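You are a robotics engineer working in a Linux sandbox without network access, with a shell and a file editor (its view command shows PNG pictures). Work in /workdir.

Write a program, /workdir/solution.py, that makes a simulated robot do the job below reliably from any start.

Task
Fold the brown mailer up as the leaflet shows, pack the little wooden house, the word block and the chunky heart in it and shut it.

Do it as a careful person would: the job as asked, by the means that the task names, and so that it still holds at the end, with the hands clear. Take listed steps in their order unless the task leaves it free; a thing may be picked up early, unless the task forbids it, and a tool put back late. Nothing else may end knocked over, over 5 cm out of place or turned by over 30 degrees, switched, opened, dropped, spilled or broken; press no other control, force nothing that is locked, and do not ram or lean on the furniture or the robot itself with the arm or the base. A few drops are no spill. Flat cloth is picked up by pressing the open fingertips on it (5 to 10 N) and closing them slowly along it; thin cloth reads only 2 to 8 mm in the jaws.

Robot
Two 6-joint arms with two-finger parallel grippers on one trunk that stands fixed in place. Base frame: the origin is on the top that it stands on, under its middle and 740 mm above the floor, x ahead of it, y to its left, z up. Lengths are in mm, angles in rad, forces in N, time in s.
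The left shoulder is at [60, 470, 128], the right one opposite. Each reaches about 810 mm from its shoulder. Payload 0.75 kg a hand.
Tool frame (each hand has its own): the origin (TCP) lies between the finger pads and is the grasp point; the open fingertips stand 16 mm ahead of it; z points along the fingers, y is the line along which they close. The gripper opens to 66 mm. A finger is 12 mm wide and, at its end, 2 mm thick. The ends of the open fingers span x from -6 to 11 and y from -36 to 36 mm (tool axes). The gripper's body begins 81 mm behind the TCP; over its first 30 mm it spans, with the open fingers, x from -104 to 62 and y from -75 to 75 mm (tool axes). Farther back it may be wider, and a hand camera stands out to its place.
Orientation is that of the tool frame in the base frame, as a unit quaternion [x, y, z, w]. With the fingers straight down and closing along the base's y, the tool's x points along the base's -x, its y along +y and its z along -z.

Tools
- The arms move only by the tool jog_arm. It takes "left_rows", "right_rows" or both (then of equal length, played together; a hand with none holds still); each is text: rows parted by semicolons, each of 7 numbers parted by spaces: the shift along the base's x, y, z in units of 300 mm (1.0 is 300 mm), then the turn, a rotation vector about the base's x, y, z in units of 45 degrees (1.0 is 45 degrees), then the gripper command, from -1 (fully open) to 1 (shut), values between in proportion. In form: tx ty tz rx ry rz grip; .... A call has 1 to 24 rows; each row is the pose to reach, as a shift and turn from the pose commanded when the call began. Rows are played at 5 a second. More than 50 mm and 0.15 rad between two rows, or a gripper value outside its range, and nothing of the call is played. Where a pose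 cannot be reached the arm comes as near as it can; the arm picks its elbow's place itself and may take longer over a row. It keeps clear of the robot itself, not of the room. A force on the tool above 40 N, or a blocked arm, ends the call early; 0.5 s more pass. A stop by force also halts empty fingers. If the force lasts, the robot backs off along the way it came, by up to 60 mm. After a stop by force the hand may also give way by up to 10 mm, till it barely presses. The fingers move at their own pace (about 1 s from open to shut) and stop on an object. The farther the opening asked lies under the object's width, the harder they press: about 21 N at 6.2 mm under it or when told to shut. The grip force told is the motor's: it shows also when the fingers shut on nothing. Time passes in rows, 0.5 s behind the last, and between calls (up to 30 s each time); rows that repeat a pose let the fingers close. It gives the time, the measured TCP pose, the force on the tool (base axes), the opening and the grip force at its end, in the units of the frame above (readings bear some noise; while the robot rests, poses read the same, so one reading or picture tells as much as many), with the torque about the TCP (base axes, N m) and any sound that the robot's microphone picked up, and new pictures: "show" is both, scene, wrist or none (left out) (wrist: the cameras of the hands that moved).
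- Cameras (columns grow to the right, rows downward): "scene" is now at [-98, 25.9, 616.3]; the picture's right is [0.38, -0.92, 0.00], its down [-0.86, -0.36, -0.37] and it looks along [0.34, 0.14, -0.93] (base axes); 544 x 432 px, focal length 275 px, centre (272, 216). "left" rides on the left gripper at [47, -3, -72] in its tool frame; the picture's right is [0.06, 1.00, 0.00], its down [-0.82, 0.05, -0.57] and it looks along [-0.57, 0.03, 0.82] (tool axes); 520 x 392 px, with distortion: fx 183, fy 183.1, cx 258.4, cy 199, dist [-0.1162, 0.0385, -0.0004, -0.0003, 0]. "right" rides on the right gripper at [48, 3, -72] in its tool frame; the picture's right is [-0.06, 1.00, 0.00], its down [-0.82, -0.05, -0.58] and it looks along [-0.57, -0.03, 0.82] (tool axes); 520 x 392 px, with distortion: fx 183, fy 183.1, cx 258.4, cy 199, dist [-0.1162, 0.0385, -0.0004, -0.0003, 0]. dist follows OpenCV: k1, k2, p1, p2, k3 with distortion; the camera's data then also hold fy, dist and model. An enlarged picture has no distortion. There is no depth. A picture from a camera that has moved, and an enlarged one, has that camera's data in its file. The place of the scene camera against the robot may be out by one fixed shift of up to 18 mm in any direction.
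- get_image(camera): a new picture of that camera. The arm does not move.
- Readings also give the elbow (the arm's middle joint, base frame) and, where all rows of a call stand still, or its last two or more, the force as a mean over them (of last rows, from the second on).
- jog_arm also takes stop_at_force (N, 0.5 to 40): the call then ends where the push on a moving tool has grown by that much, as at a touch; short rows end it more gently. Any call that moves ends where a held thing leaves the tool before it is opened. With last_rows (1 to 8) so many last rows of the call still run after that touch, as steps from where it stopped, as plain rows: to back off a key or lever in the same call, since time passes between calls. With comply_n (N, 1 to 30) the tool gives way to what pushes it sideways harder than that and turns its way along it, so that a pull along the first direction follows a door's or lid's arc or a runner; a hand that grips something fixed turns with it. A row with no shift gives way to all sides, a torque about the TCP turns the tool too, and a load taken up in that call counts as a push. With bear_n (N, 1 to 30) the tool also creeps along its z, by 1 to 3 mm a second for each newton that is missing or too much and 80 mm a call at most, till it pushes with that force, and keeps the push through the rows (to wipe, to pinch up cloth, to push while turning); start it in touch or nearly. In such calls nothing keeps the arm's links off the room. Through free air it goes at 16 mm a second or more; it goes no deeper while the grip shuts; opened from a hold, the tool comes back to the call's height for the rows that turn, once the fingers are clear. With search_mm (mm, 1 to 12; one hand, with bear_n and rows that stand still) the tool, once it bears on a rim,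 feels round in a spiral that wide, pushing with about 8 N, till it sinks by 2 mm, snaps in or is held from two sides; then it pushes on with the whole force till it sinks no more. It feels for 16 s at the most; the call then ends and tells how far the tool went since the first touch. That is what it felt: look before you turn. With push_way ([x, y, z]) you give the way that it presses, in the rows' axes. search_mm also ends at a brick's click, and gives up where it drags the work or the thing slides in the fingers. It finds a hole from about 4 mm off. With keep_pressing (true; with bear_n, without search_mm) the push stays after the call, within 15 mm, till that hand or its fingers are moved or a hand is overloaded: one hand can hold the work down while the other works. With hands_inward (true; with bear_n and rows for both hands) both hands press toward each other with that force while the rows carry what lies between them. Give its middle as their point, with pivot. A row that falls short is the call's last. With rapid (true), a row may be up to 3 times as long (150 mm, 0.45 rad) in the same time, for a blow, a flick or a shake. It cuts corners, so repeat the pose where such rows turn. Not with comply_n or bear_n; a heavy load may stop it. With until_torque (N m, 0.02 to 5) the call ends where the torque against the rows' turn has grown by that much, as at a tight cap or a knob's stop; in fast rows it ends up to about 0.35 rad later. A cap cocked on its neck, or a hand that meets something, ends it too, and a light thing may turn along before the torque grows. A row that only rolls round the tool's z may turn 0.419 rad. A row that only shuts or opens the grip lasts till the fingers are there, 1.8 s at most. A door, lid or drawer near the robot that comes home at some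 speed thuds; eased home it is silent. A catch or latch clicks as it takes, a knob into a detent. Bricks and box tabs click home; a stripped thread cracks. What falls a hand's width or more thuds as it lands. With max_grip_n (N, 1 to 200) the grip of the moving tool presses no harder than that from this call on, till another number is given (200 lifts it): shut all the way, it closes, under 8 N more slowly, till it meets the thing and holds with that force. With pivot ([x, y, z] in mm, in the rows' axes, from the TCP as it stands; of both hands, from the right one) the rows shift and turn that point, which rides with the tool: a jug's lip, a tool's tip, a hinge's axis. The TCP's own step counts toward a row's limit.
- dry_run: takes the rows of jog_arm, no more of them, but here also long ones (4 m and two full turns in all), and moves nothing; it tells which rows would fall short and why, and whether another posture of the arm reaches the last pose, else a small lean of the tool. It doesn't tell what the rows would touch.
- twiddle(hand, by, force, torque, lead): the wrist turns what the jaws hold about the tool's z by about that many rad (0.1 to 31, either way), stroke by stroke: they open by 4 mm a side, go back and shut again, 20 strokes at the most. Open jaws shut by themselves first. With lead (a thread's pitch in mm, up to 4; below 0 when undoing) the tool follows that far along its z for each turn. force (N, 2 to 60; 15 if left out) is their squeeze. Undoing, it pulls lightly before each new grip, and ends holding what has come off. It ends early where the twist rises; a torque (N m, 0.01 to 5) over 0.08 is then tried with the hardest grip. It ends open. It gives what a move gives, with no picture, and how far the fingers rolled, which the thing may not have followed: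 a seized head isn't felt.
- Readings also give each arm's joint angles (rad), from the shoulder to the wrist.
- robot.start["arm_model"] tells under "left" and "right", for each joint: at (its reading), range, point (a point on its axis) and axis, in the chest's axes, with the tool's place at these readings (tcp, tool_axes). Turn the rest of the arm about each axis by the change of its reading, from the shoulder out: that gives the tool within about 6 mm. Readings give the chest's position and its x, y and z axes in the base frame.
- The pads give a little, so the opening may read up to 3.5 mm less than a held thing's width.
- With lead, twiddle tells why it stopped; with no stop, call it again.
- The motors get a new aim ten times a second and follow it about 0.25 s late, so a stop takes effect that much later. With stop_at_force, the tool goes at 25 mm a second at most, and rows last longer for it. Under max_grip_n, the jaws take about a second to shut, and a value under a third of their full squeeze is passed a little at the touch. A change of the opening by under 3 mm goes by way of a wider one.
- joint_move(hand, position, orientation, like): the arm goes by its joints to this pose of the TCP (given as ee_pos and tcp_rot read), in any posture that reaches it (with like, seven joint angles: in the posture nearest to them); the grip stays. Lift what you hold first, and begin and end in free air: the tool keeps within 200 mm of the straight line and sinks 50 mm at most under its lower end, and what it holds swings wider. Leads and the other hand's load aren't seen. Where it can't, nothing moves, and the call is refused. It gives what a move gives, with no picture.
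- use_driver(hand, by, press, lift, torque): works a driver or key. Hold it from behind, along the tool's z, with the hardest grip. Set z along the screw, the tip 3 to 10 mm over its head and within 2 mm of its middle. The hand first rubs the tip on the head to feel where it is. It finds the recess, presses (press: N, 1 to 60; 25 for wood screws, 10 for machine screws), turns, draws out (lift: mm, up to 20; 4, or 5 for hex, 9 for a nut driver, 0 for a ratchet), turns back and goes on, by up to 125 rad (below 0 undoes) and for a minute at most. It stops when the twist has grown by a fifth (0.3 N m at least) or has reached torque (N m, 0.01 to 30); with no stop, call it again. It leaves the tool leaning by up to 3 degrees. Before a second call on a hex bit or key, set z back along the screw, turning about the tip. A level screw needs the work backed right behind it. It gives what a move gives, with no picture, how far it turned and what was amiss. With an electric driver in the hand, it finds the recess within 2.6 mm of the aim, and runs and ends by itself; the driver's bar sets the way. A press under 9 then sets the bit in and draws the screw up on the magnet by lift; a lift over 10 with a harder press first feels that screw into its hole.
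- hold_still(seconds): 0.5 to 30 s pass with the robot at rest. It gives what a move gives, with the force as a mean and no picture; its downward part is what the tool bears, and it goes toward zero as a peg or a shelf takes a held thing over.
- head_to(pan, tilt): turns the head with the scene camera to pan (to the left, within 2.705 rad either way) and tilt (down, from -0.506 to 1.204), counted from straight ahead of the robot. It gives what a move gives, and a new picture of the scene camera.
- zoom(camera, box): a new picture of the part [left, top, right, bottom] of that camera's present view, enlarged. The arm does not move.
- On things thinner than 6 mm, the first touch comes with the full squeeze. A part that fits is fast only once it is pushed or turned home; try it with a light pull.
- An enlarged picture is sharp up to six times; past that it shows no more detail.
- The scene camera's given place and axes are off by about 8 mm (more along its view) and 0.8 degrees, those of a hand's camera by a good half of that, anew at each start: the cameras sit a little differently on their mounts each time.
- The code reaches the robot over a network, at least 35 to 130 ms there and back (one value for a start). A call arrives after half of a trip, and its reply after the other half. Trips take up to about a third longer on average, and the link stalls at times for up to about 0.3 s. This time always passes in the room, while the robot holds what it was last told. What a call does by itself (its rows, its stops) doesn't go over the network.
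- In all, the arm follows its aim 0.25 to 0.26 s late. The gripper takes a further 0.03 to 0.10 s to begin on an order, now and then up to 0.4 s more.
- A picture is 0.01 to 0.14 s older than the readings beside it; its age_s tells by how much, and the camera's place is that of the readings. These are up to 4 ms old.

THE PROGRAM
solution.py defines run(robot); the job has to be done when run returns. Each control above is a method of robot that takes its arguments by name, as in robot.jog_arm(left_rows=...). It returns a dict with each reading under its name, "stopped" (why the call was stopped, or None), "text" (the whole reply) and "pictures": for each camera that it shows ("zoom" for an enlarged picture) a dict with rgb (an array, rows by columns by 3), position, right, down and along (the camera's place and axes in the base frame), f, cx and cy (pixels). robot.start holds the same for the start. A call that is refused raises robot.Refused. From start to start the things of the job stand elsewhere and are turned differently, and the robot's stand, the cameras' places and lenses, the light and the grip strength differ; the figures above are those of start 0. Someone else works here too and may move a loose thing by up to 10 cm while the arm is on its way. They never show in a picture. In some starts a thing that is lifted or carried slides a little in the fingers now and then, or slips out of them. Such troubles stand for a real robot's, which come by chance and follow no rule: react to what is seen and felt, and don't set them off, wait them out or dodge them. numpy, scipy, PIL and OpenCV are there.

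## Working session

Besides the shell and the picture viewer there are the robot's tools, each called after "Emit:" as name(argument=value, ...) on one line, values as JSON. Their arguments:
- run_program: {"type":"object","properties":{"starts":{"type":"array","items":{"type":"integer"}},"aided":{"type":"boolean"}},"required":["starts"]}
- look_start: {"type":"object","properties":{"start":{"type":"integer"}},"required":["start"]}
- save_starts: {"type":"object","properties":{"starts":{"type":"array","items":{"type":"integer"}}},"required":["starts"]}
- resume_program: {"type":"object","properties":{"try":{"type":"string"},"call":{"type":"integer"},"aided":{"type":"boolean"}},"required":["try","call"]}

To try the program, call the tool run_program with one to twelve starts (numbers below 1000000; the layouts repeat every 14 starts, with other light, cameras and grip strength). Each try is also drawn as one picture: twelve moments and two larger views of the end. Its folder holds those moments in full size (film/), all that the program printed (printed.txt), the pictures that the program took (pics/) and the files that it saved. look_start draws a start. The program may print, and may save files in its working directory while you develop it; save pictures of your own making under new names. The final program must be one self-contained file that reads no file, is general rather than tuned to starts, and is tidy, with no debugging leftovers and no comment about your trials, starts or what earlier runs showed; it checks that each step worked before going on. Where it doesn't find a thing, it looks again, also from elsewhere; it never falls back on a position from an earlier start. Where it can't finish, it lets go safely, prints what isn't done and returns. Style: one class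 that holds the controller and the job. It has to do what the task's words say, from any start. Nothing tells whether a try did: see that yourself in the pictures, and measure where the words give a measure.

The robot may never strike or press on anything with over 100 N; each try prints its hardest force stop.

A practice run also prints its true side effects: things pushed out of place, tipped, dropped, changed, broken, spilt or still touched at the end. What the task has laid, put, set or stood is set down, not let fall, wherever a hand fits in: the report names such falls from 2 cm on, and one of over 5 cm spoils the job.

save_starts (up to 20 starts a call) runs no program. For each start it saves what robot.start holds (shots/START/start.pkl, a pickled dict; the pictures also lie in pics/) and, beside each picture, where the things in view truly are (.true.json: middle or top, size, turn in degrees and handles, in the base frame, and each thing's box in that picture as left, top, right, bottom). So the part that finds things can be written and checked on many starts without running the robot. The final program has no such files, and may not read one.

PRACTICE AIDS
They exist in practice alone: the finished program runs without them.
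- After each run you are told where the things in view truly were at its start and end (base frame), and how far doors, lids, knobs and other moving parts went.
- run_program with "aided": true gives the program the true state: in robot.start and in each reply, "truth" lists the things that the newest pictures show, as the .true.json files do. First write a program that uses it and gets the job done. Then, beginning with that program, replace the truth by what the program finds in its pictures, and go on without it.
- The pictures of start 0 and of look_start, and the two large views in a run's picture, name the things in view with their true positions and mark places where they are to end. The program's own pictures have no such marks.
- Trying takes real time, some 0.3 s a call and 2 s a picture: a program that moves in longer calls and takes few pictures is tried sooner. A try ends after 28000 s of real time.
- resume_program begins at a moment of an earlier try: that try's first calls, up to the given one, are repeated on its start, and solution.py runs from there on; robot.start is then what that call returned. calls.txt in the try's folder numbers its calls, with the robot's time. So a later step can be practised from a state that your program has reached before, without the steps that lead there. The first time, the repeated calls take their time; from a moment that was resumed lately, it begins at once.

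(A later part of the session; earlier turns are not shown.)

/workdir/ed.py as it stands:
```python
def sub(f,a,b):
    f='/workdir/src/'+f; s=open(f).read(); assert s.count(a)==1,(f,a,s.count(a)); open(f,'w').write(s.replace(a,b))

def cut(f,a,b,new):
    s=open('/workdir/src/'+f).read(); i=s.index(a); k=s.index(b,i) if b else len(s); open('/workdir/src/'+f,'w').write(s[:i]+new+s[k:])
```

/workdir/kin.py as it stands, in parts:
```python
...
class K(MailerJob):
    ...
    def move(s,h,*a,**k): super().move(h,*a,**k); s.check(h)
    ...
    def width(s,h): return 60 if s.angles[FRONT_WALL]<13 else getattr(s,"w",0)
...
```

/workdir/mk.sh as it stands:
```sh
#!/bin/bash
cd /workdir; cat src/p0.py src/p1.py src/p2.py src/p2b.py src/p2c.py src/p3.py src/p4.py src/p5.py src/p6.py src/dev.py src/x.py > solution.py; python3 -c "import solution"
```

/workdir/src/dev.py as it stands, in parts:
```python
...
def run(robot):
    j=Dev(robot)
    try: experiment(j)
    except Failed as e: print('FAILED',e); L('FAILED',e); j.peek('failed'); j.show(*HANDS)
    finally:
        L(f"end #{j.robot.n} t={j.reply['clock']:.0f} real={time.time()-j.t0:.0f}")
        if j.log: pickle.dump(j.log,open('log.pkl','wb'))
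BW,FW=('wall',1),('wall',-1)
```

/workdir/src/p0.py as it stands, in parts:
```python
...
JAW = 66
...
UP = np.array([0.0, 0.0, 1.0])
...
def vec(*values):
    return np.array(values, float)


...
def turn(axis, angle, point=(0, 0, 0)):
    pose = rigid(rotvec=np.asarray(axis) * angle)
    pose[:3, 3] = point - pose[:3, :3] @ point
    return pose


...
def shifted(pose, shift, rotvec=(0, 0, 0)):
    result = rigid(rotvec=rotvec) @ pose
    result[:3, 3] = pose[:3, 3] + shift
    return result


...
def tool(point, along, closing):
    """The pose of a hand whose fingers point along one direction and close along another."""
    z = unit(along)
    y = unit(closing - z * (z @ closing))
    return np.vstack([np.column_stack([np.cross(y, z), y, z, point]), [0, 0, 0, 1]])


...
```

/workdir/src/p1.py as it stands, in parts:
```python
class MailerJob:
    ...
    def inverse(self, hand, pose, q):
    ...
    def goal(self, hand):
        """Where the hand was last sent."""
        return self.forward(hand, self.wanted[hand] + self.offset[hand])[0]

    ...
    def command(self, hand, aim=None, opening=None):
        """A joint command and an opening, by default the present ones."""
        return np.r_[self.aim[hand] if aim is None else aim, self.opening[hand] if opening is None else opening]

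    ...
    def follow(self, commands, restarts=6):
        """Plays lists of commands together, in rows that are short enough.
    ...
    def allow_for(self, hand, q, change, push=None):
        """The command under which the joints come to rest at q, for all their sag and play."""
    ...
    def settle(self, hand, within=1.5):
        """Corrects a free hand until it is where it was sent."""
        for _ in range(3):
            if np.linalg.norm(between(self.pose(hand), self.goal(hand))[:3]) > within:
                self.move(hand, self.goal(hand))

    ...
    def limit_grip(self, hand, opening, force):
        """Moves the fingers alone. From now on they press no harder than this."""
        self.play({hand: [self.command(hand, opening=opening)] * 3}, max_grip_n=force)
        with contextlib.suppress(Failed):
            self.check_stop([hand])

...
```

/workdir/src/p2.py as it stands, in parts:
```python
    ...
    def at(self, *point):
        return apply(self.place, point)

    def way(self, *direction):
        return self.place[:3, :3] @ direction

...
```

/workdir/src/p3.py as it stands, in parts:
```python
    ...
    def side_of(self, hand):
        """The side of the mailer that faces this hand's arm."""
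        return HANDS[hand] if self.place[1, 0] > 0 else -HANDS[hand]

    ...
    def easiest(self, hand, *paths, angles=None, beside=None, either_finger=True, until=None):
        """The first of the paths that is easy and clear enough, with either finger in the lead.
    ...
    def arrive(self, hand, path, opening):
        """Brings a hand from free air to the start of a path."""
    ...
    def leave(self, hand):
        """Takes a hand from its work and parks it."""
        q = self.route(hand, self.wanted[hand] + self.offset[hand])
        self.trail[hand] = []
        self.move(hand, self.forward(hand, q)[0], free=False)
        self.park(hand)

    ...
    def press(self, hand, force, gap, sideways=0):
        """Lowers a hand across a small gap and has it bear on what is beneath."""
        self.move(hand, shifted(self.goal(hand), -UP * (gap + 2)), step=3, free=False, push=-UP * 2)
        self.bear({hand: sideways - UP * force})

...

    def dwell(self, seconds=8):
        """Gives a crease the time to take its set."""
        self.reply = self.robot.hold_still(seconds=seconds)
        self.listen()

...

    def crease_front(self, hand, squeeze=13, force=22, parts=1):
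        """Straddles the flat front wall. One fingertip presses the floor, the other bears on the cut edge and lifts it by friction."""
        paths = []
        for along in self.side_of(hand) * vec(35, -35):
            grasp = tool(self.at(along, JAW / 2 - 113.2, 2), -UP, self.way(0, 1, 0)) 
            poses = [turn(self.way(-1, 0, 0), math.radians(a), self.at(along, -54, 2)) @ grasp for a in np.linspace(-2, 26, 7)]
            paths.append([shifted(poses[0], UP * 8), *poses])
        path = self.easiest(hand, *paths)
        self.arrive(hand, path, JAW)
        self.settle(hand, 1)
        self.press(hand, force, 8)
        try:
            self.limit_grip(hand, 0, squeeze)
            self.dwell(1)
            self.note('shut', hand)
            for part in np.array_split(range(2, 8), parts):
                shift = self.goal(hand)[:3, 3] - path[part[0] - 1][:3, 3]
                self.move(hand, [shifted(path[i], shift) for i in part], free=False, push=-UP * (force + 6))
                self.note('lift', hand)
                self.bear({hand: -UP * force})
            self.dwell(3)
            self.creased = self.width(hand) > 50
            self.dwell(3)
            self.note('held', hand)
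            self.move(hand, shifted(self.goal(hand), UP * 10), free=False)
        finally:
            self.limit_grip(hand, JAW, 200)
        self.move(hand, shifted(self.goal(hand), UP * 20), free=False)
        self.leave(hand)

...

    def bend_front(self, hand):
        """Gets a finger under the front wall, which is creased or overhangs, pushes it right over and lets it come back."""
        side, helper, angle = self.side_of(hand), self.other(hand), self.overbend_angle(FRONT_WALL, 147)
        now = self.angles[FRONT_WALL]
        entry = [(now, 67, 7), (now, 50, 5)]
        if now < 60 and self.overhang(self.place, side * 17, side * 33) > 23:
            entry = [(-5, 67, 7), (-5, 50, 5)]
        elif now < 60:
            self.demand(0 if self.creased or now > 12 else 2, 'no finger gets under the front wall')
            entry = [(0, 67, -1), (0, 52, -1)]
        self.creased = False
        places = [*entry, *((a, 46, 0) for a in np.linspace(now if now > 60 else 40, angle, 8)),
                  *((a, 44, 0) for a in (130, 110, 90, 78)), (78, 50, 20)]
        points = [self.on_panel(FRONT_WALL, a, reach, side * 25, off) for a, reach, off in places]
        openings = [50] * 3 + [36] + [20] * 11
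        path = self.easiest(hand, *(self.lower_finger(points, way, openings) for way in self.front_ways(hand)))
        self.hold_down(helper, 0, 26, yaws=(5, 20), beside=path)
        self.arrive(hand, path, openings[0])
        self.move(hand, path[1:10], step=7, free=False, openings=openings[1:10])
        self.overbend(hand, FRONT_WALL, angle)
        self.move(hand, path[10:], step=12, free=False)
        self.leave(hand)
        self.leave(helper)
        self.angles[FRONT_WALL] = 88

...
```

```bash
cd /workdir
cat > e_.py <<'EOF'
from ed import sub,cut
cut('p3.py','    def crease_front(','    def bend_front(','''    def crease_front(self, hand, force=22):
        """Straddles the flat front wall. One fingertip presses the floor, the other bears on the cut edge and lifts it by friction."""
        paths = []
        for along in self.side_of(hand) * vec(35, -35):
            grasp = tool(self.at(along, JAW / 2 - 113.2, 2), -UP, self.way(0, 1, 0))
            poses = [turn(self.way(-1, 0, 0), tilt, self.at(along, -52, 2)) @ grasp for tilt in np.radians(range(-2, 27, 2))]
            paths.append([shifted(poses[0], UP * 8), *poses])
        path = self.easiest(hand, *paths)
        self.arrive(hand, path, JAW)
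        self.settle(hand, 1)
        self.press(hand, force, 8)
        try:
            self.limit_grip(hand, 0, 12)
            self.dwell(1)
            shift = self.goal(hand)[:3, 3] - path[1][:3, 3]
            for part in (path[2:10], path[10:13], path[13:]):
                self.bear_along(hand, [shifted(pose, shift) for pose in part], -UP * force)
                self.dwell(4)
                if self.width(hand) < 50:
                    break
                self.creased = True
            self.move(hand, shifted(self.goal(hand), UP * 14), free=False)
        finally:
            self.limit_grip(hand, JAW, 200)
        self.move(hand, shifted(self.goal(hand), UP * 20), free=False)
        self.leave(hand)

''')
sub('p3.py','''    def dwell(self, seconds=8):''','''    def bear_along(self, hand, poses, push):
        """Leads a hand through poses while it keeps up a push, which holds the joints' play as it is."""
        aims = []
        for pose in poses:
            q = self.inverse(hand, pose, self.wanted[hand] + self.offset[hand]) - self.offset[hand]
            aims.append(self.command(hand, self.allow_for(hand, q, 0, push)))
        self.follow({hand: aims})

    def dwell(self, seconds=8):''')
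EOF
python3 e_.py; cat > src/x.py <<'EOF'

def experiment(j): j.run()
EOF
./mk.sh; cat kin.py; cat lg.sh
```

```text
"""Offline reach / clearance tester: runs the whole job without the robot. kin.py LAYOUT..."""
import pickle, json, sys, numpy as np, solution as S
from solution import *
class R:
    start=pickle.load(open('/workdir/shots/2/start.pkl','rb'))
    class Refused(Exception): pass
EDGE={0:322,1:374,2:372,3:274,4:369,5:382,6:326,7:277,8:277,9:378,10:-78,11:336,12:278,13:282}
class K(MailerJob):
    loud=False
    def __init__(s,lay=2):
        s.q=None; super().__init__(R); s.q=1
        d=json.load(open(f'/workdir/shots/{lay}/pics/000_scene.true.json')); d=d if isinstance(d,list) else d['things']; T={t['name']:t for t in d}
        m=T['brown mailer']; s.place=rigid((*m['centre'][:2],0),UP*np.radians(m['yaw']))
        s.things={k:rigid((*T[k]['centre'][:2],21),UP*np.radians(T[k]['yaw']+(0 if k[0]=='l' else 90))) for k in THINGS}
        s.tray_middle=s.things['little wooden house'][:3,3].copy(); a=unit(s.things['word block'][:2,3]-s.things['chunky heart'][:2,3]); b=a[::-1]*(1,-1)
        s.tray=convex([s.tray_middle[:2]+a*130*i+b*75*k for i in SIDES for k in SIDES]); e=EDGE[lay]
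        s.void=convex([(e,-2000),(e,2000),(np.sign(e)*2000,0)]); s.leaflet=np.linalg.inv(s.place@rigid((0,280,0))); s.told=set()
        for h in HANDS: s.park(h)
    def joints(s,h): return s.wanted[h] if s.q else super().joints(h)
    def check_stop(s,h): pass
    def play(s,aims,**k):
        s.reply={**s.reply,"stopped":None}
        for h,p in aims.items(): s.aim[h]=p[-1][:6]; s.opening[h]=p[-1][6]
    def swing_to(s,h,q): s.aim[h]=s.wanted[h]=q; s.check(h)
    def send(s,h,q): pass
    def check(s,h):
        l=s.model[h]['range']; q=s.wanted[h]
        if s.robot and np.minimum(q-l[:,0],l[:,1]-q).min()<0.05: print(f' !limit {h[0]}',np.degrees(q).round().astype(int).tolist(),end='')
    def move(s,h,*a,**k): super().move(h,*a,**k); s.check(h)
    def dwell(s,*a): s.latched.add(s.locking)
    def force(s,h): return np.zeros(3)
    def look(s,*a):
        pass
    def width(s,h): return 60 if s.angles[FRONT_WALL]<13 else getattr(s,"w",0)
    def hand_shot(s,h): pass
    def corrected(s,c): pass
    def find_things(s): return dict(s.things)
    def locate(s,c,n,*a,held=False): return (0,np.eye(4)) if held else (1,s.things[n])
    def pack(s,n,p,slot): s.w=2*THINGS[n]['outline'][:,0].max(); super().pack(n,p,slot); s.things[n]=s.place@rigid((*slot,19))
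    def rehearse(s,*a): s.count=getattr(s,'count',0)+1; return super().rehearse(*a)
    def arrange(s,*a):
        s.count=0; r=super().arrange(*a)
        if s.count>3: print(f' ({s.count}x {a[0].__name__})',end='')
        return r
    def easiest(s,hand,*paths,**k):
        if s.robot is None: return super().easiest(hand,*paths,**k)
        try: p=super().easiest(hand,*paths,**k)
        except Failed:
            if s.now not in s.told: s.told.add(s.now); print(' UNREACH',hand[0],*[f"{min(9,s.posture(hand,[x@turn(UP,h) for x in p])[0]):.1f}/{s.clearance(hand,[x@turn(UP,h) for x in p],k.get('angles'),k.get('beside')):.0f}" for p in paths[:8] for h in (0,np.pi)[:1+k.get('either_finger',1)]],end='')
            raise
        a,b=s.posture(hand,p)[0],s.clearance(hand,p[:k.get('until')],k.get('angles'),k.get('beside'))
        if a>0.95 or b<5.5 or s.loud: print(f' [{s.now} {hand[0]} {a:.1f}/{b:.0f}{s.what(hand,p,k) if b<8 else ""}]',end='')
        return p
    def what(s,hand,p,k):
        A=k.get('angles'); best=(99,)
        P=[(i,x) for i,e in enumerate(zip(p,p[1:])) for x in steps_between(*e,1+int(distance(*e)/12))]+[(0,p[0])] if not isinstance(A,list) else list(enumerate(p))
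        for i,x in P:
            o=np.vstack([apply(y,HAND_RIM) for y in k.get('beside') or [s.goal(s.other(hand))]])
            pts=np.vstack([s.folded(CARD_PANEL,CARD_POINT,A[i] if isinstance(A,list) else A),o]); d=np.abs(apply(np.linalg.inv(x),pts)[:,None]-HAND_BOXES.mean(2))-np.diff(HAND_BOXES)[...,0]/2
            d=np.linalg.norm(np.maximum(d,0),axis=2)+np.minimum(d.max(2),0); a,b=np.unravel_index(d.argmin(),d.shape)
            if d.min()<best[0]: best=(d.min(),i,b,S.short(list(PANELS)[CARD_PANEL[a]]) if a<len(CARD_PANEL) else 'hand')
        return f' p{best[1]}b{best[2]}{best[3]}' if best[0]<14 else ' room'
    def route(s,hand,near):
        q=super().route(hand,near); st=s.forward(hand,near)[0]; P=steps_between(st,s.forward(hand,q)[0],10)+[s.forward(hand,x)[0] for x in np.linspace(q,s.relay(hand,q),40)]
        g=(s.gaps(hand,P,opening=s.opening[hand])+[max(0,20-0.5*np.linalg.norm(p[:3,3]-st[:3,3])) for p in P]).min()
        if g<6: print(f' <route {s.now} {hand[0]} {g:.0f}>',end='')
        return q
    def attempt(s,step,*a):
        s.now=step.__name__+':'+a[0][0]
        try: step(*a)
        except Failed as e:
            print(' FAILED',s.now,end='')
            for h in HANDS: s.park(h)
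        if step.__name__[:4]=='bend':
            for k in SIDES: s.angles['ear',k,FRONT if step.__name__[5]=='f' else BACK]=-13
        if step.__name__ in('move_mailer','drag_blank'): print(f' {s.now[0]}{s.now[-1]}->({s.place[0,3]:.0f},{s.place[1,3]:.0f},{np.degrees(heading(s.place)):.0f})',end='')
if __name__=='__main__':
    for lay in map(int,sys.argv[1:]):
        j=K(lay); print(lay,':',end='')
        try: j.work_through(j.box_steps); j.pack_things(); j.work_through(j.lid_steps)
        except Failed as e: print(' GAVE UP',e,end='')
        print(flush=True)
#!/bin/bash
# lg.sh RUN from-pattern [n]
cut -c1-190 runs/$1/log.txt | sed 's/(the readings.*//' | grep -v FAILED | awk -v p="$2" '$0~p{f=1} f' | head -${3:-40}
```

```bash
cd /workdir && (OMP_NUM_THREADS=1 python3 kin.py 13 0 1 2 3 4 5 > k1.txt 2>&1 & OMP_NUM_THREADS=1 python3 kin.py 10 6 7 8 9 11 12 > k2.txt 2>&1; wait); cat k1.txt k2.txt
```

```text
13 : (4x bend_front) dr->(220,-62,108) <route bend_front:r r 6> (5x raise_back) mr->(205,-82,-105) [fold_back_ear:l l 0.7/4 p9b1e-f] [fold_back_ear:r r 0.8/4 p9b1e+f] ml->(207,-20,-90)
0 : (4x bend_front) dr->(251,-43,81) mr->(215,-20,-90) [fold_back_ear:l l 0.4/4 p9b1e-f] [fold_back_ear:r r 0.4/4 p9b1e+f]
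1 : (4x bend_front) dr->(299,-113,86) <route bend_front:r r 5> mr->(215,-20,-90) [fold_back_ear:l l 0.4/4 p9b1e-f] [fold_back_ear:r r 0.4/4 p9b1e+f]
2 : (4x bend_front) dr->(295,-42,91) [bend_front:r l 0.4/5 p0b1hand] mr->(214,-33,-91) [fold_back_ear:l l 0.4/4 p9b1e-f] [fold_back_ear:r r 0.4/4 p9b1e+f]
3 : (4x bend_front) dr->(205,-125,101) mr->(199,-54,-89) [fold_back_ear:l l 0.5/4 p9b1e-f] [fold_back_ear:r r 0.4/4 p9b1e+f] mr->(199,-20,-90)
4 : (4x bend_front) dr->(296,-47,83) <route bend_front:r r 6> mr->(214,-40,-88) [fold_back_ear:l l 0.5/4 p9b1e-f] [fold_back_ear:r r 0.4/4 p9b1e+f]
5 : (4x bend_front) dr->(335,-11,60) mr->(215,-20,-178) mr->(215,-20,-90) [fold_back_ear:l l 0.4/4 p9b1e-f] [fold_back_ear:r r 0.4/4 p9b1e+f]
10 : (12x crease_front) dl->(131,155,-86) (5x raise_back) ml->(163,12,-43) (4x raise_back) (25x bend_back) ml->(144,84,-97) (24x bend_back) ml->(215,42,-88) [fold_back_ear:r r 0.5/4 p9b1e+f] [fold_back_ear:l l 0.4/4 p9b1e-f]
6 : (4x bend_front) dr->(252,-33,95) [bend_front:r l 0.5/5 p0b1hand] mr->(215,-20,-90) [fold_back_ear:l l 0.4/4 p9b1e-f] [fold_back_ear:r r 0.4/4 p9b1e+f]
7 : (4x bend_front) dr->(209,-144,78) mr->(202,-30,-91) [fold_back_ear:l l 0.4/4 p9b1e-f] [fold_back_ear:r r 0.4/4 p9b1e+f]
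8 : (4x bend_front) dr->(221,-74,67) mr->(215,-20,-175) mr->(202,-63,-91) [fold_back_ear:l l 0.5/4 p9b1e-f] [fold_back_ear:r r 0.5/4 p9b1e+f] mr->(202,-20,-90)
9 : (4x bend_front) dr->(338,-36,124) mr->(211,-84,-93) [fold_back_ear:l l 0.6/4 p9b1e-f] [fold_back_ear:r r 0.6/4 p9b1e+f] mr->(215,-20,-90)
11 : (4x bend_front) dr->(281,-116,66) mr->(215,-20,-178) mr->(223,-75,-94) [fold_back_ear:l l 0.6/4 p9b1e-f] [fold_back_ear:r r 0.5/4 p9b1e+f] mr->(215,-20,-90) [pack:c l 0.7/5 p10b0FW]
12 : (4x bend_front) dr->(215,-74,107) <route bend_front:r r 6> mr->(203,-65,-90) [fold_back_ear:l l 0.5/4 p9b1e-f] [fold_back_ear:r r 0.5/4 p9b1e+f] mr->(203,-20,-90)
```

Emit:
run_program(starts=[10,24,38,52,66,55,69,56,59,63,64,68], aided=true)

```text
start 10: the program ran to its end; ended at 1028 s after 490 calls; force stops 0; side effects: none; picture: runs/069_start10/film.png
truly, at the start (base frame, mm): brown mailer middle [109.0, 121.0, 2.0], turned -86.0 degrees; little wooden house middle [258.0, -273.0, 13.0], turned 176.0 degrees; brown mailer inside top [113.0, 122.0, 3.0], turned -86.0 degrees; word block middle [178.0, -276.0, 13.0], turned 87.0 degrees; chunky heart middle [338.0, -269.0, 13.0], turned 100.0 degrees; brown mailer right lid wing middle [276.0, 32.0, 2.0], turned to 0.0 degrees (shut 90.0, open 0.0); brown mailer right back ear middle [196.0, 16.0, 2.0], turned to 0.0 degrees (shut 90.0, open 0.0); brown mailer lid middle [269.0, 132.0, 2.0], turned to -0.0 degrees (shut 90.0, open 0.0); brown mailer tuck flap middle [345.0, 137.0, 2.0], turned to -0.0 degrees (shut 90.0, open 0.0); mailer leaflet middle [497.0, 102.0, 133.0], turned -86.0 degrees; brown mailer back wall middle [190.0, 127.0, 2.0], turned to -0.0 degrees (shut 90.0, open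 0.0); brown mailer right wall top middle [119.0, -30.0, 2.0], turned to 0.0 degrees (shut 90.0, open 0.0); brown mailer right outer wall middle [117.0, 2.0, 2.0], turned to -0.0 degrees (shut 90.0, open 0.0); brown mailer right inner wall middle [121.0, -61.0, 2.0], turned to 0.0 degrees (shut 90.0, open 0.0); brown mailer left lid wing middle [263.0, 232.0, 2.0], turned to 0.0 degrees (shut 90.0, open 0.0); brown mailer right front ear middle [37.0, 6.0, 2.0], turned to -0.0 degrees (shut 90.0, open 0.0)
truly, at the end (base frame, mm): brown mailer middle [-21.0, 117.0, 2.0], turned -73.0 degrees; little wooden house middle [258.0, -273.0, 13.0], turned 176.0 degrees; brown mailer inside top [-17.0, 118.0, 3.0], turned -73.0 degrees; word block middle [178.0, -276.0, 13.0], turned 87.0 degrees; chunky heart middle [338.0, -269.0, 13.0], turned 100.0 degrees; order tray middle [258.0, -273.0, 8.0], turned 92.0 degrees; brown mailer tuck flap middle [205.0, 186.0, 2.0], turned to 0.2 degrees (shut 90.0, open 0.0); brown mailer left lid wing middle [104.0, 259.0, 2.0], turned to 0.5 degrees (shut 90.0, open 0.0); brown mailer lid middle [133.0, 163.0, 2.0], turned to -0.0 degrees (shut 90.0, open 0.0); brown mailer left back ear middle [23.0, 245.0, 2.0], turned to 0.5 degrees (shut 90.0, open 0.0); mailer leaflet middle [497.0, 102.0, 133.0], turned -86.0 degrees; brown mailer back wall middle [57.0, 140.0, 2.0], turned to 0.0 degrees (shut 90.0, open 0.0); brown mailer right lid wing middle [163.0, 68.0, 2.0], turned to 0.2 degrees (shut 90.0, open 0.0); brown mailer left wall top middle [-65.0, 261.0, 2.0], turned to 0.0 degrees (shut 90.0, open 0.0); brown mailer left inner wall middle [-74.0, 291.0, 2.0], turned to 0.0 degrees (shut 90.0, open 0.0); brown mailer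 left outer wall middle [-56.0, 231.0, 2.0], turned to 0.0 degrees (shut 90.0, open 0.0)
truly, parts that move: brown mailer right lid wing turns from 90 (shut) to 0 (open) degrees: 0 at the start, 0 to 0.2 on the way, 0.2 at the end; brown mailer right back ear turns from 90 (shut) to 0 (open) degrees: 0 at the start, -6.5 to 0.3 on the way, 0.3 at the end; brown mailer lid turns from 90 (shut) to 0 (open) degrees: -0 at the start, -0.6 to 0.3 on the way, -0 at the end; brown mailer tuck flap turns from 90 (shut) to 0 (open) degrees: -0 at the start, -0 to 0.2 on the way, 0.2 at the end; brown mailer back wall turns from 90 (shut) to 0 (open) degrees: -0 at the start, -1.9 to 0.6 on the way, 0 at the end; brown mailer right wall top turns from 90 (shut) to 0 (open) degrees: 0 at the start, -2.2 to 0.1 on the way, 0 at the end; brown mailer right outer wall turns from 90 (shut) to 0 (open) degrees: -0 at the start, -5 to 0.7 on the way, 0.1 at the end; brown mailer right inner wall turns from 90 (shut) to 0 (open) degrees: 0 at the start, -0.2 to 0 on the way, -0.2 at the end
bend_front broke off: a pose was out of reach
bend_front broke off: a pose was out of reach
bend_front broke off: a pose was out of reach
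crease_front broke off: the right hand cannot reach its work
Stopped, as crease_front did not succeed. Not done: fold the box, pack the things, shut the lid.

start 24: the program ran to its end; ended at 1934 s after 954 calls; force stops 2, the hardest at 51 N; side effects: none; picture: runs/069_start24/film.png
truly, at the start (base frame, mm): brown mailer middle [109.0, 121.0, 2.0], turned -86.0 degrees; little wooden house middle [258.0, -273.0, 13.0], turned 176.0 degrees; brown mailer inside top [113.0, 122.0, 3.0], turned -86.0 degrees; word block middle [178.0, -276.0, 13.0], turned 87.0 degrees; chunky heart middle [338.0, -269.0, 13.0], turned 100.0 degrees; mailer leaflet middle [497.0, 102.0, 133.0], turned -86.0 degrees; brown mailer right lid wing middle [276.0, 32.0, 2.0], turned to 0.0 degrees (shut 90.0, open 0.0); brown mailer tuck flap middle [345.0, 137.0, 2.0], turned to -0.0 degrees (shut 90.0, open 0.0); brown mailer lid middle [269.0, 132.0, 2.0], turned to -0.0 degrees (shut 90.0, open 0.0); brown mailer right back ear middle [196.0, 16.0, 2.0], turned to 0.0 degrees (shut 90.0, open 0.0); brown mailer back wall middle [190.0, 127.0, 2.0], turned to -0.0 degrees (shut 90.0, open 0.0); order tray middle [258.0, -273.0, 8.0], turned 92.0 degrees; brown mailer left lid wing middle [263.0, 232.0, 2.0], turned to 0.0 degrees (shut 90.0, open 0.0); brown mailer right outer wall middle [117.0, 2.0, 2.0], turned to -0.0 degrees (shut 90.0, open 0.0); brown mailer right wall top middle [119.0, -30.0, 2.0], turned to 0.0 degrees (shut 90.0, open 0.0); brown mailer right inner wall middle [121.0, -61.0, 2.0], turned to 0.0 degrees (shut 90.0, open 0.0)
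truly, at the end (base frame, mm): brown mailer middle [208.0, 24.0, 2.0], turned -90.0 degrees; little wooden house middle [215.0, 75.0, 11.0], turned -89.0 degrees; brown mailer inside top [212.0, 24.0, 3.0], turned -90.0 degrees; word block middle [216.0, -30.0, 11.0], turned -178.0 degrees; chunky heart middle [199.0, 20.0, 11.0], turned -177.0 degrees; order tray middle [258.0, -274.0, 8.0], turned 93.0 degrees; brown mailer left wall top middle [208.0, 112.0, 59.0], turned to 87.0 degrees (shut 90.0, open 0.0); brown mailer left back ear middle [237.0, 112.0, 28.0], turned to 89.5 degrees (shut 90.0, open 0.0); brown mailer left outer wall middle [208.0, 115.0, 30.0], turned to 89.5 degrees (shut 90.0, open 0.0); brown mailer left inner wall middle [208.0, 108.0, 31.0], turned to 92.3 degrees (shut 90.0, open 0.0); brown mailer left lid wing middle [208.0, 103.0, 36.0], turned to 90.4 degrees (shut 90.0, open 0.0); brown mailer right wall top middle [208.0, -64.0, 59.0], turned to 87.6 degrees (shut 90.0, open 0.0); brown mailer right outer wall middle [208.0, -67.0, 30.0], turned to 89.5 degrees (shut 90.0, open 0.0); brown mailer right back ear middle [237.0, -64.0, 28.0], turned to 89.5 degrees (shut 90.0, open 0.0); brown mailer right inner wall middle [208.0, -60.0, 31.0], turned to 91.6 degrees (shut 90.0, open 0.0); brown mailer right lid wing middle [209.0, -56.0, 35.0], turned to 88.9 degrees (shut 90.0, open 0.0)
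truly, parts that move: brown mailer right lid wing turns from 90 (shut) to 0 (open) degrees: 0 at the start, 0 to 148.1 on the way, 88.9 at the end; brown mailer tuck flap turns from 90 (shut) to 0 (open) degrees: -0 at the start, -1.8 to 117.9 on the way, 88.3 at the end; brown mailer lid turns from 90 (shut) to 0 (open) degrees: -0 at the start, -2 to 91.3 on the way, 91.2 at the end; brown mailer right back ear turns from 90 (shut) to 0 (open) degrees: 0 at the start, -17.5 to 153.2 on the way, 89.5 at the end; brown mailer back wall turns from 90 (shut) to 0 (open) degrees: -0 at the start, -0.1 to 144.2 on the way, 91.3 at the end; brown mailer left lid wing turns from 90 (shut) to 0 (open) degrees: 0 at the start, 0 to 154 on the way, 90.4 at the end; brown mailer right outer wall turns from 90 (shut) to 0 (open) degrees: -0 at the start, -0 to 90.5 on the way, 89.5 at the end; brown mailer right wall top turns from 90 (shut) to 0 (open) degrees: 0 at the start, 0 to 98.4 on the way, 87.6 at the end
move_mailer broke off: stopped in row 18 (left hand): the force on the tool passed its limit at 40 N (the readings are from after the stop); the commanded pose is now the measured one
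move_mailer broke off: stopped in row 14 (left hand): the arm was blocked; the commanded pose is now the measured one
move_mailer broke off: stopped in row 16 (left hand): the arm was blocked; the commanded pose is now the measured one
move_mailer broke off: stopped in row 17 (left hand): the arm was blocked; the commanded pose is now the measured one
raise_back broke off: the left hand cannot reach its work
move_mailer broke off: stopped in row 16 (left hand): the force on the tool passed its limit at 51 N (the readings are from after the stop); the commanded pose is now the measured one
bend_back broke off: stopped in row 6 (right hand): the arm was blocked; the commanded pose is now the measured one
pack broke off: the chunky heart does not sit between the fingers
The mailer is folded, packed and shut.

start 38: the program ran to its end; ended at 630 s after 295 calls; force stops 2, the hardest at 42 N; side effects: none; picture: runs/069_start38/film.png
truly, at the start (base frame, mm): brown mailer middle [109.0, 121.0, 2.0], turned -86.0 degrees; little wooden house middle [258.0, -273.0, 13.0], turned 176.0 degrees; brown mailer inside top [113.0, 122.0, 3.0], turned -86.0 degrees; word block middle [178.0, -276.0, 13.0], turned 87.0 degrees; chunky heart middle [338.0, -269.0, 13.0], turned 100.0 degrees; brown mailer right lid wing middle [276.0, 32.0, 2.0], turned to 0.0 degrees (shut 90.0, open 0.0); brown mailer right back ear middle [196.0, 16.0, 2.0], turned to 0.0 degrees (shut 90.0, open 0.0); brown mailer lid middle [269.0, 132.0, 2.0], turned to -0.0 degrees (shut 90.0, open 0.0); brown mailer tuck flap middle [345.0, 137.0, 2.0], turned to -0.0 degrees (shut 90.0, open 0.0); mailer leaflet middle [497.0, 102.0, 133.0], turned -86.0 degrees;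 brown mailer back wall middle [190.0, 127.0, 2.0], turned to -0.0 degrees (shut 90.0, open 0.0); brown mailer right outer wall middle [117.0, 2.0, 2.0], turned to -0.0 degrees (shut 90.0, open 0.0); brown mailer right wall top middle [119.0, -30.0, 2.0], turned to 0.0 degrees (shut 90.0, open 0.0); brown mailer right inner wall middle [121.0, -61.0, 2.0], turned to 0.0 degrees (shut 90.0, open 0.0); brown mailer left lid wing middle [263.0, 232.0, 2.0], turned to 0.0 degrees (shut 90.0, open 0.0); brown mailer right front ear middle [37.0, 6.0, 2.0], turned to -0.0 degrees (shut 90.0, open 0.0)
truly, at the end (base frame, mm): brown mailer middle [215.0, -38.0, 21.0], turned -85.0 degrees; little wooden house middle [258.0, -273.0, 13.0], turned 176.0 degrees; brown mailer inside top [219.0, -37.0, 23.0], turned -85.0 degrees; word block middle [177.0, -276.0, 13.0], turned 88.0 degrees; chunky heart middle [338.0, -269.0, 13.0], turned 100.0 degrees; order tray middle [258.0, -273.0, 8.0], turned 92.0 degrees; brown mailer right inner wall middle [232.0, -219.0, 31.0], turned to -0.3 degrees (shut 90.0, open 0.0); brown mailer right wall top middle [229.0, -188.0, 29.0], turned to -0.1 degrees (shut 90.0, open 0.0); brown mailer right back ear middle [302.0, -139.0, 48.0], turned to 0.9 degrees (shut 90.0, open 0.0); brown mailer right outer wall middle [226.0, -157.0, 27.0], turned to -0.1 degrees (shut 90.0, open 0.0); brown mailer right lid wing middle [378.0, -121.0, 72.0], turned to 0.3 degrees (shut 90.0, open 0.0); brown mailer left inner wall middle [198.0, 144.0, 15.0], turned to 1.0 degrees (shut 90.0, open 0.0); brown mailer right front ear middle [147.0, -144.0, 33.0], turned to -56.5 degrees (shut 90.0, open 0.0); brown mailer left wall top middle [201.0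, 113.0, 15.0], turned to 0.9 degrees (shut 90.0, open 0.0); brown mailer left back ear middle [282.0, 80.0, 36.0], turned to 1.1 degrees (shut 90.0, open 0.0); brown mailer left lid wing middle [359.0, 79.0, 62.0], turned to 1.3 degrees (shut 90.0, open 0.0)
truly, parts that move: brown mailer right lid wing turns from 90 (shut) to 0 (open) degrees: 0 at the start, 0 to 0.3 on the way, 0.3 at the end; brown mailer right back ear turns from 90 (shut) to 0 (open) degrees: 0 at the start, 0 to 3.3 on the way, 0.9 at the end; brown mailer lid turns from 90 (shut) to 0 (open) degrees: -0 at the start, -0.8 to 2.4 on the way, 2.4 at the end; brown mailer tuck flap turns from 90 (shut) to 0 (open) degrees: -0 at the start, -1.5 to 0.8 on the way, 0.8 at the end; brown mailer back wall turns from 90 (shut) to 0 (open) degrees: -0 at the start, -0.6 to 2.8 on the way, 2.3 at the end; brown mailer right outer wall turns from 90 (shut) to 0 (open) degrees: -0 at the start, -0.1 to 0.2 on the way, -0.1 at the end; brown mailer right wall top turns from 90 (shut) to 0 (open) degrees: 0 at the start, -0.1 to 0 on the way, -0.1 at the end; brown mailer right inner wall turns from 90 (shut) to 0 (open) degrees: 0 at the start, -0.3 to 0 on the way, -0.3 at the end
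move_mailer broke off: stopped in row 18 (left hand): the force on the tool passed its limit at 41 N (the readings are from after the stop); the commanded pose is now the measured one
move_mailer broke off: stopped in row 15 (left hand): the arm was blocked; the commanded pose is now the measured one
move_mailer broke off: stopped in row 18 (left hand): the arm was blocked; the commanded pose is now the measured one
move_mailer broke off: stopped in row 17 (left hand): the arm was blocked; the commanded pose is now the measured one
raise_back broke off: the left hand cannot reach its work
move_mailer broke off: stopped in row 17 (left hand): the arm was blocked; the commanded pose is now the measured one
move_mailer broke off: stopped in row 18 (left hand): the arm was blocked; the commanded pose is now the measured one
raise_back broke off: stopped in row 1 (left hand): the force on the tool passed its limit at 42 N (the readings are from after the stop); the commanded pose is now the measured one
Stopped, as the mailer could not be made out. Not done: fold the box, pack the things, shut the lid.

start 52: the program ran to its end; ended at 1800 s after 841 calls; force stops 2, the hardest at 47 N; side effects: none; picture: runs/069_start52/film.png
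truly, at the start (base frame, mm): brown mailer middle [109.0, 121.0, 2.0], turned -86.0 degrees; little wooden house middle [258.0, -273.0, 13.0], turned 176.0 degrees; brown mailer inside top [113.0, 122.0, 3.0], turned -86.0 degrees; word block middle [178.0, -276.0, 13.0], turned 87.0 degrees; chunky heart middle [338.0, -269.0, 13.0], turned 100.0 degrees; brown mailer right lid wing middle [276.0, 32.0, 2.0], turned to 0.0 degrees (shut 90.0, open 0.0); brown mailer right back ear middle [196.0, 16.0, 2.0], turned to 0.0 degrees (shut 90.0, open 0.0); brown mailer lid middle [269.0, 132.0, 2.0], turned to -0.0 degrees (shut 90.0, open 0.0); brown mailer tuck flap middle [345.0, 137.0, 2.0], turned to -0.0 degrees (shut 90.0, open 0.0); mailer leaflet middle [497.0, 102.0, 133.0], turned -86.0 degrees; brown mailer back wall middle [190.0, 127.0, 2.0], turned to -0.0 degrees (shut 90.0, open 0.0); brown mailer right outer wall middle [117.0, 2.0, 2.0], turned to -0.0 degrees (shut 90.0, open 0.0); brown mailer right wall top middle [119.0, -30.0, 2.0], turned to 0.0 degrees (shut 90.0, open 0.0); brown mailer right inner wall middle [121.0, -61.0, 2.0], turned to 0.0 degrees (shut 90.0, open 0.0); brown mailer left lid wing middle [263.0, 232.0, 2.0], turned to 0.0 degrees (shut 90.0, open 0.0); brown mailer left back ear middle [182.0, 237.0, 2.0], turned to 0.0 degrees (shut 90.0, open 0.0)
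truly, at the end (base frame, mm): brown mailer middle [213.0, 18.0, 2.0], turned -87.0 degrees; little wooden house middle [222.0, 69.0, 11.0], turned -88.0 degrees; brown mailer inside top [217.0, 18.0, 3.0], turned -87.0 degrees; word block middle [228.0, -37.0, 11.0], turned -174.0 degrees; chunky heart middle [210.0, 13.0, 11.0], turned -177.0 degrees; order tray middle [258.0, -273.0, 8.0], turned 92.0 degrees; brown mailer left wall top middle [209.0, 106.0, 58.0], turned to 93.9 degrees (shut 90.0, open 0.0); brown mailer left back ear middle [238.0, 107.0, 28.0], turned to 89.5 degrees (shut 90.0, open 0.0); brown mailer left outer wall middle [209.0, 109.0, 30.0], turned to 89.5 degrees (shut 90.0, open 0.0); brown mailer left inner wall middle [209.0, 102.0, 30.0], turned to 85.4 degrees (shut 90.0, open 0.0); brown mailer left lid wing middle [210.0, 96.0, 36.0], turned to 92.9 degrees (shut 90.0, open 0.0); brown mailer left front ear middle [179.0, 104.0, 29.0], turned to 89.4 degrees (shut 90.0, open 0.0); brown mailer right wall top middle [218.0, -70.0, 58.0], turned to 91.6 degrees (shut 90.0, open 0.0); brown mailer right outer wall middle [218.0, -73.0, 30.0], turned to 89.5 degrees (shut 90.0, open 0.0); brown mailer right back ear middle [247.0, -68.0, 28.0], turned to 89.5 degrees (shut 90.0, open 0.0); brown mailer right inner wall middle [218.0, -66.0, 30.0], turned to 87.7 degrees (shut 90.0, open 0.0)
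truly, parts that move: brown mailer right lid wing turns from 90 (shut) to 0 (open) degrees: 0 at the start, 0 to 144.8 on the way, 88.9 at the end; brown mailer right back ear turns from 90 (shut) to 0 (open) degrees: 0 at the start, -23.6 to 144.3 on the way, 89.5 at the end; brown mailer lid turns from 90 (shut) to 0 (open) degrees: -0 at the start, -9.2 to 91.3 on the way, 91.2 at the end; brown mailer tuck flap turns from 90 (shut) to 0 (open) degrees: -0 at the start, -0 to 117.4 on the way, 88.3 at the end; brown mailer back wall turns from 90 (shut) to 0 (open) degrees: -0 at the start, -0.1 to 146.5 on the way, 91.3 at the end; brown mailer right outer wall turns from 90 (shut) to 0 (open) degrees: -0 at the start, -0 to 90.5 on the way, 89.5 at the end; brown mailer right wall top turns from 90 (shut) to 0 (open) degrees: 0 at the start, 0 to 99.5 on the way, 91.6 at the end; brown mailer right inner wall turns from 90 (shut) to 0 (open) degrees: 0 at the start, 0 to 109.1 on the way, 87.7 at the end
move_mailer broke off: stopped in row 18 (left hand): the force on the tool passed its limit at 40 N (the readings are from after the stop); the commanded pose is now the measured one
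move_mailer broke off: stopped in row 14 (left hand): the arm was blocked; the commanded pose is now the measured one
move_mailer broke off: stopped in row 18 (left hand): the arm was blocked; the commanded pose is now the measured one
bend_back broke off: stopped in row 9 (left hand): the force on the tool passed its limit at 47 N (the readings are from after the stop); the commanded pose is now the measured one
The mailer is folded, packed and shut.

start 66: the program ran to its end; ended at 1759 s after 817 calls; force stops 1, the hardest at 48 N; side effects: none; picture: runs/069_start66/film.png
truly, at the start (base frame, mm): brown mailer middle [109.0, 121.0, 2.0], turned -86.0 degrees; little wooden house middle [258.0, -273.0, 13.0], turned 176.0 degrees; brown mailer inside top [113.0, 122.0, 3.0], turned -86.0 degrees; word block middle [178.0, -276.0, 13.0], turned 87.0 degrees; chunky heart middle [338.0, -269.0, 13.0], turned 100.0 degrees; brown mailer right lid wing middle [276.0, 32.0, 2.0], turned to 0.0 degrees (shut 90.0, open 0.0); brown mailer right back ear middle [196.0, 16.0, 2.0], turned to 0.0 degrees (shut 90.0, open 0.0); brown mailer lid middle [269.0, 132.0, 2.0], turned to -0.0 degrees (shut 90.0, open 0.0); brown mailer tuck flap middle [345.0, 137.0, 2.0], turned to -0.0 degrees (shut 90.0, open 0.0); mailer leaflet middle [497.0, 102.0, 133.0], turned -86.0 degrees; brown mailer back wall middle [190.0, 127.0, 2.0], turned to -0.0 degrees (shut 90.0, open 0.0); brown mailer right outer wall middle [117.0, 2.0, 2.0], turned to -0.0 degrees (shut 90.0, open 0.0); brown mailer right wall top middle [119.0, -30.0, 2.0], turned to 0.0 degrees (shut 90.0, open 0.0); brown mailer right inner wall middle [121.0, -61.0, 2.0], turned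 to 0.0 degrees (shut 90.0, open 0.0); brown mailer left lid wing middle [263.0, 232.0, 2.0], turned to 0.0 degrees (shut 90.0, open 0.0); brown mailer left back ear middle [182.0, 237.0, 2.0], turned to 0.0 degrees (shut 90.0, open 0.0)
truly, at the end (base frame, mm): brown mailer middle [203.0, 23.0, 2.0], turned -89.0 degrees; little wooden house middle [215.0, 74.0, 11.0], turned -90.0 degrees; brown mailer inside top [207.0, 23.0, 3.0], turned -89.0 degrees; word block middle [217.0, -32.0, 11.0], turned -176.0 degrees; chunky heart middle [201.0, 19.0, 11.0], turned -179.0 degrees; order tray middle [253.0, -263.0, 8.0], turned 88.0 degrees; brown mailer left wall top middle [202.0, 111.0, 59.0], turned to 82.3 degrees (shut 90.0, open 0.0); brown mailer left back ear middle [231.0, 111.0, 28.0], turned to 89.5 degrees (shut 90.0, open 0.0); brown mailer left outer wall middle [202.0, 114.0, 30.0], turned to 89.6 degrees (shut 90.0, open 0.0); brown mailer left inner wall middle [202.0, 107.0, 31.0], turned to 96.9 degrees (shut 90.0, open 0.0); brown mailer left lid wing middle [203.0, 103.0, 36.0], turned to 90.0 degrees (shut 90.0, open 0.0); brown mailer right wall top middle [204.0, -65.0, 58.0], turned to 94.0 degrees (shut 90.0, open 0.0); brown mailer right outer wall middle [204.0, -68.0, 30.0], turned to 89.5 degrees (shut 90.0, open 0.0); brown mailer right back ear middle [233.0, -64.0, 28.0], turned to 89.5 degrees (shut 90.0, open 0.0); brown mailer right inner wall middle [204.0, -61.0, 30.0], turned to 85.3 degrees (shut 90.0, open 0.0); brown mailer right lid wing middle [205.0, -57.0, 35.0], turned to 88.9 degrees (shut 90.0, open 0.0)
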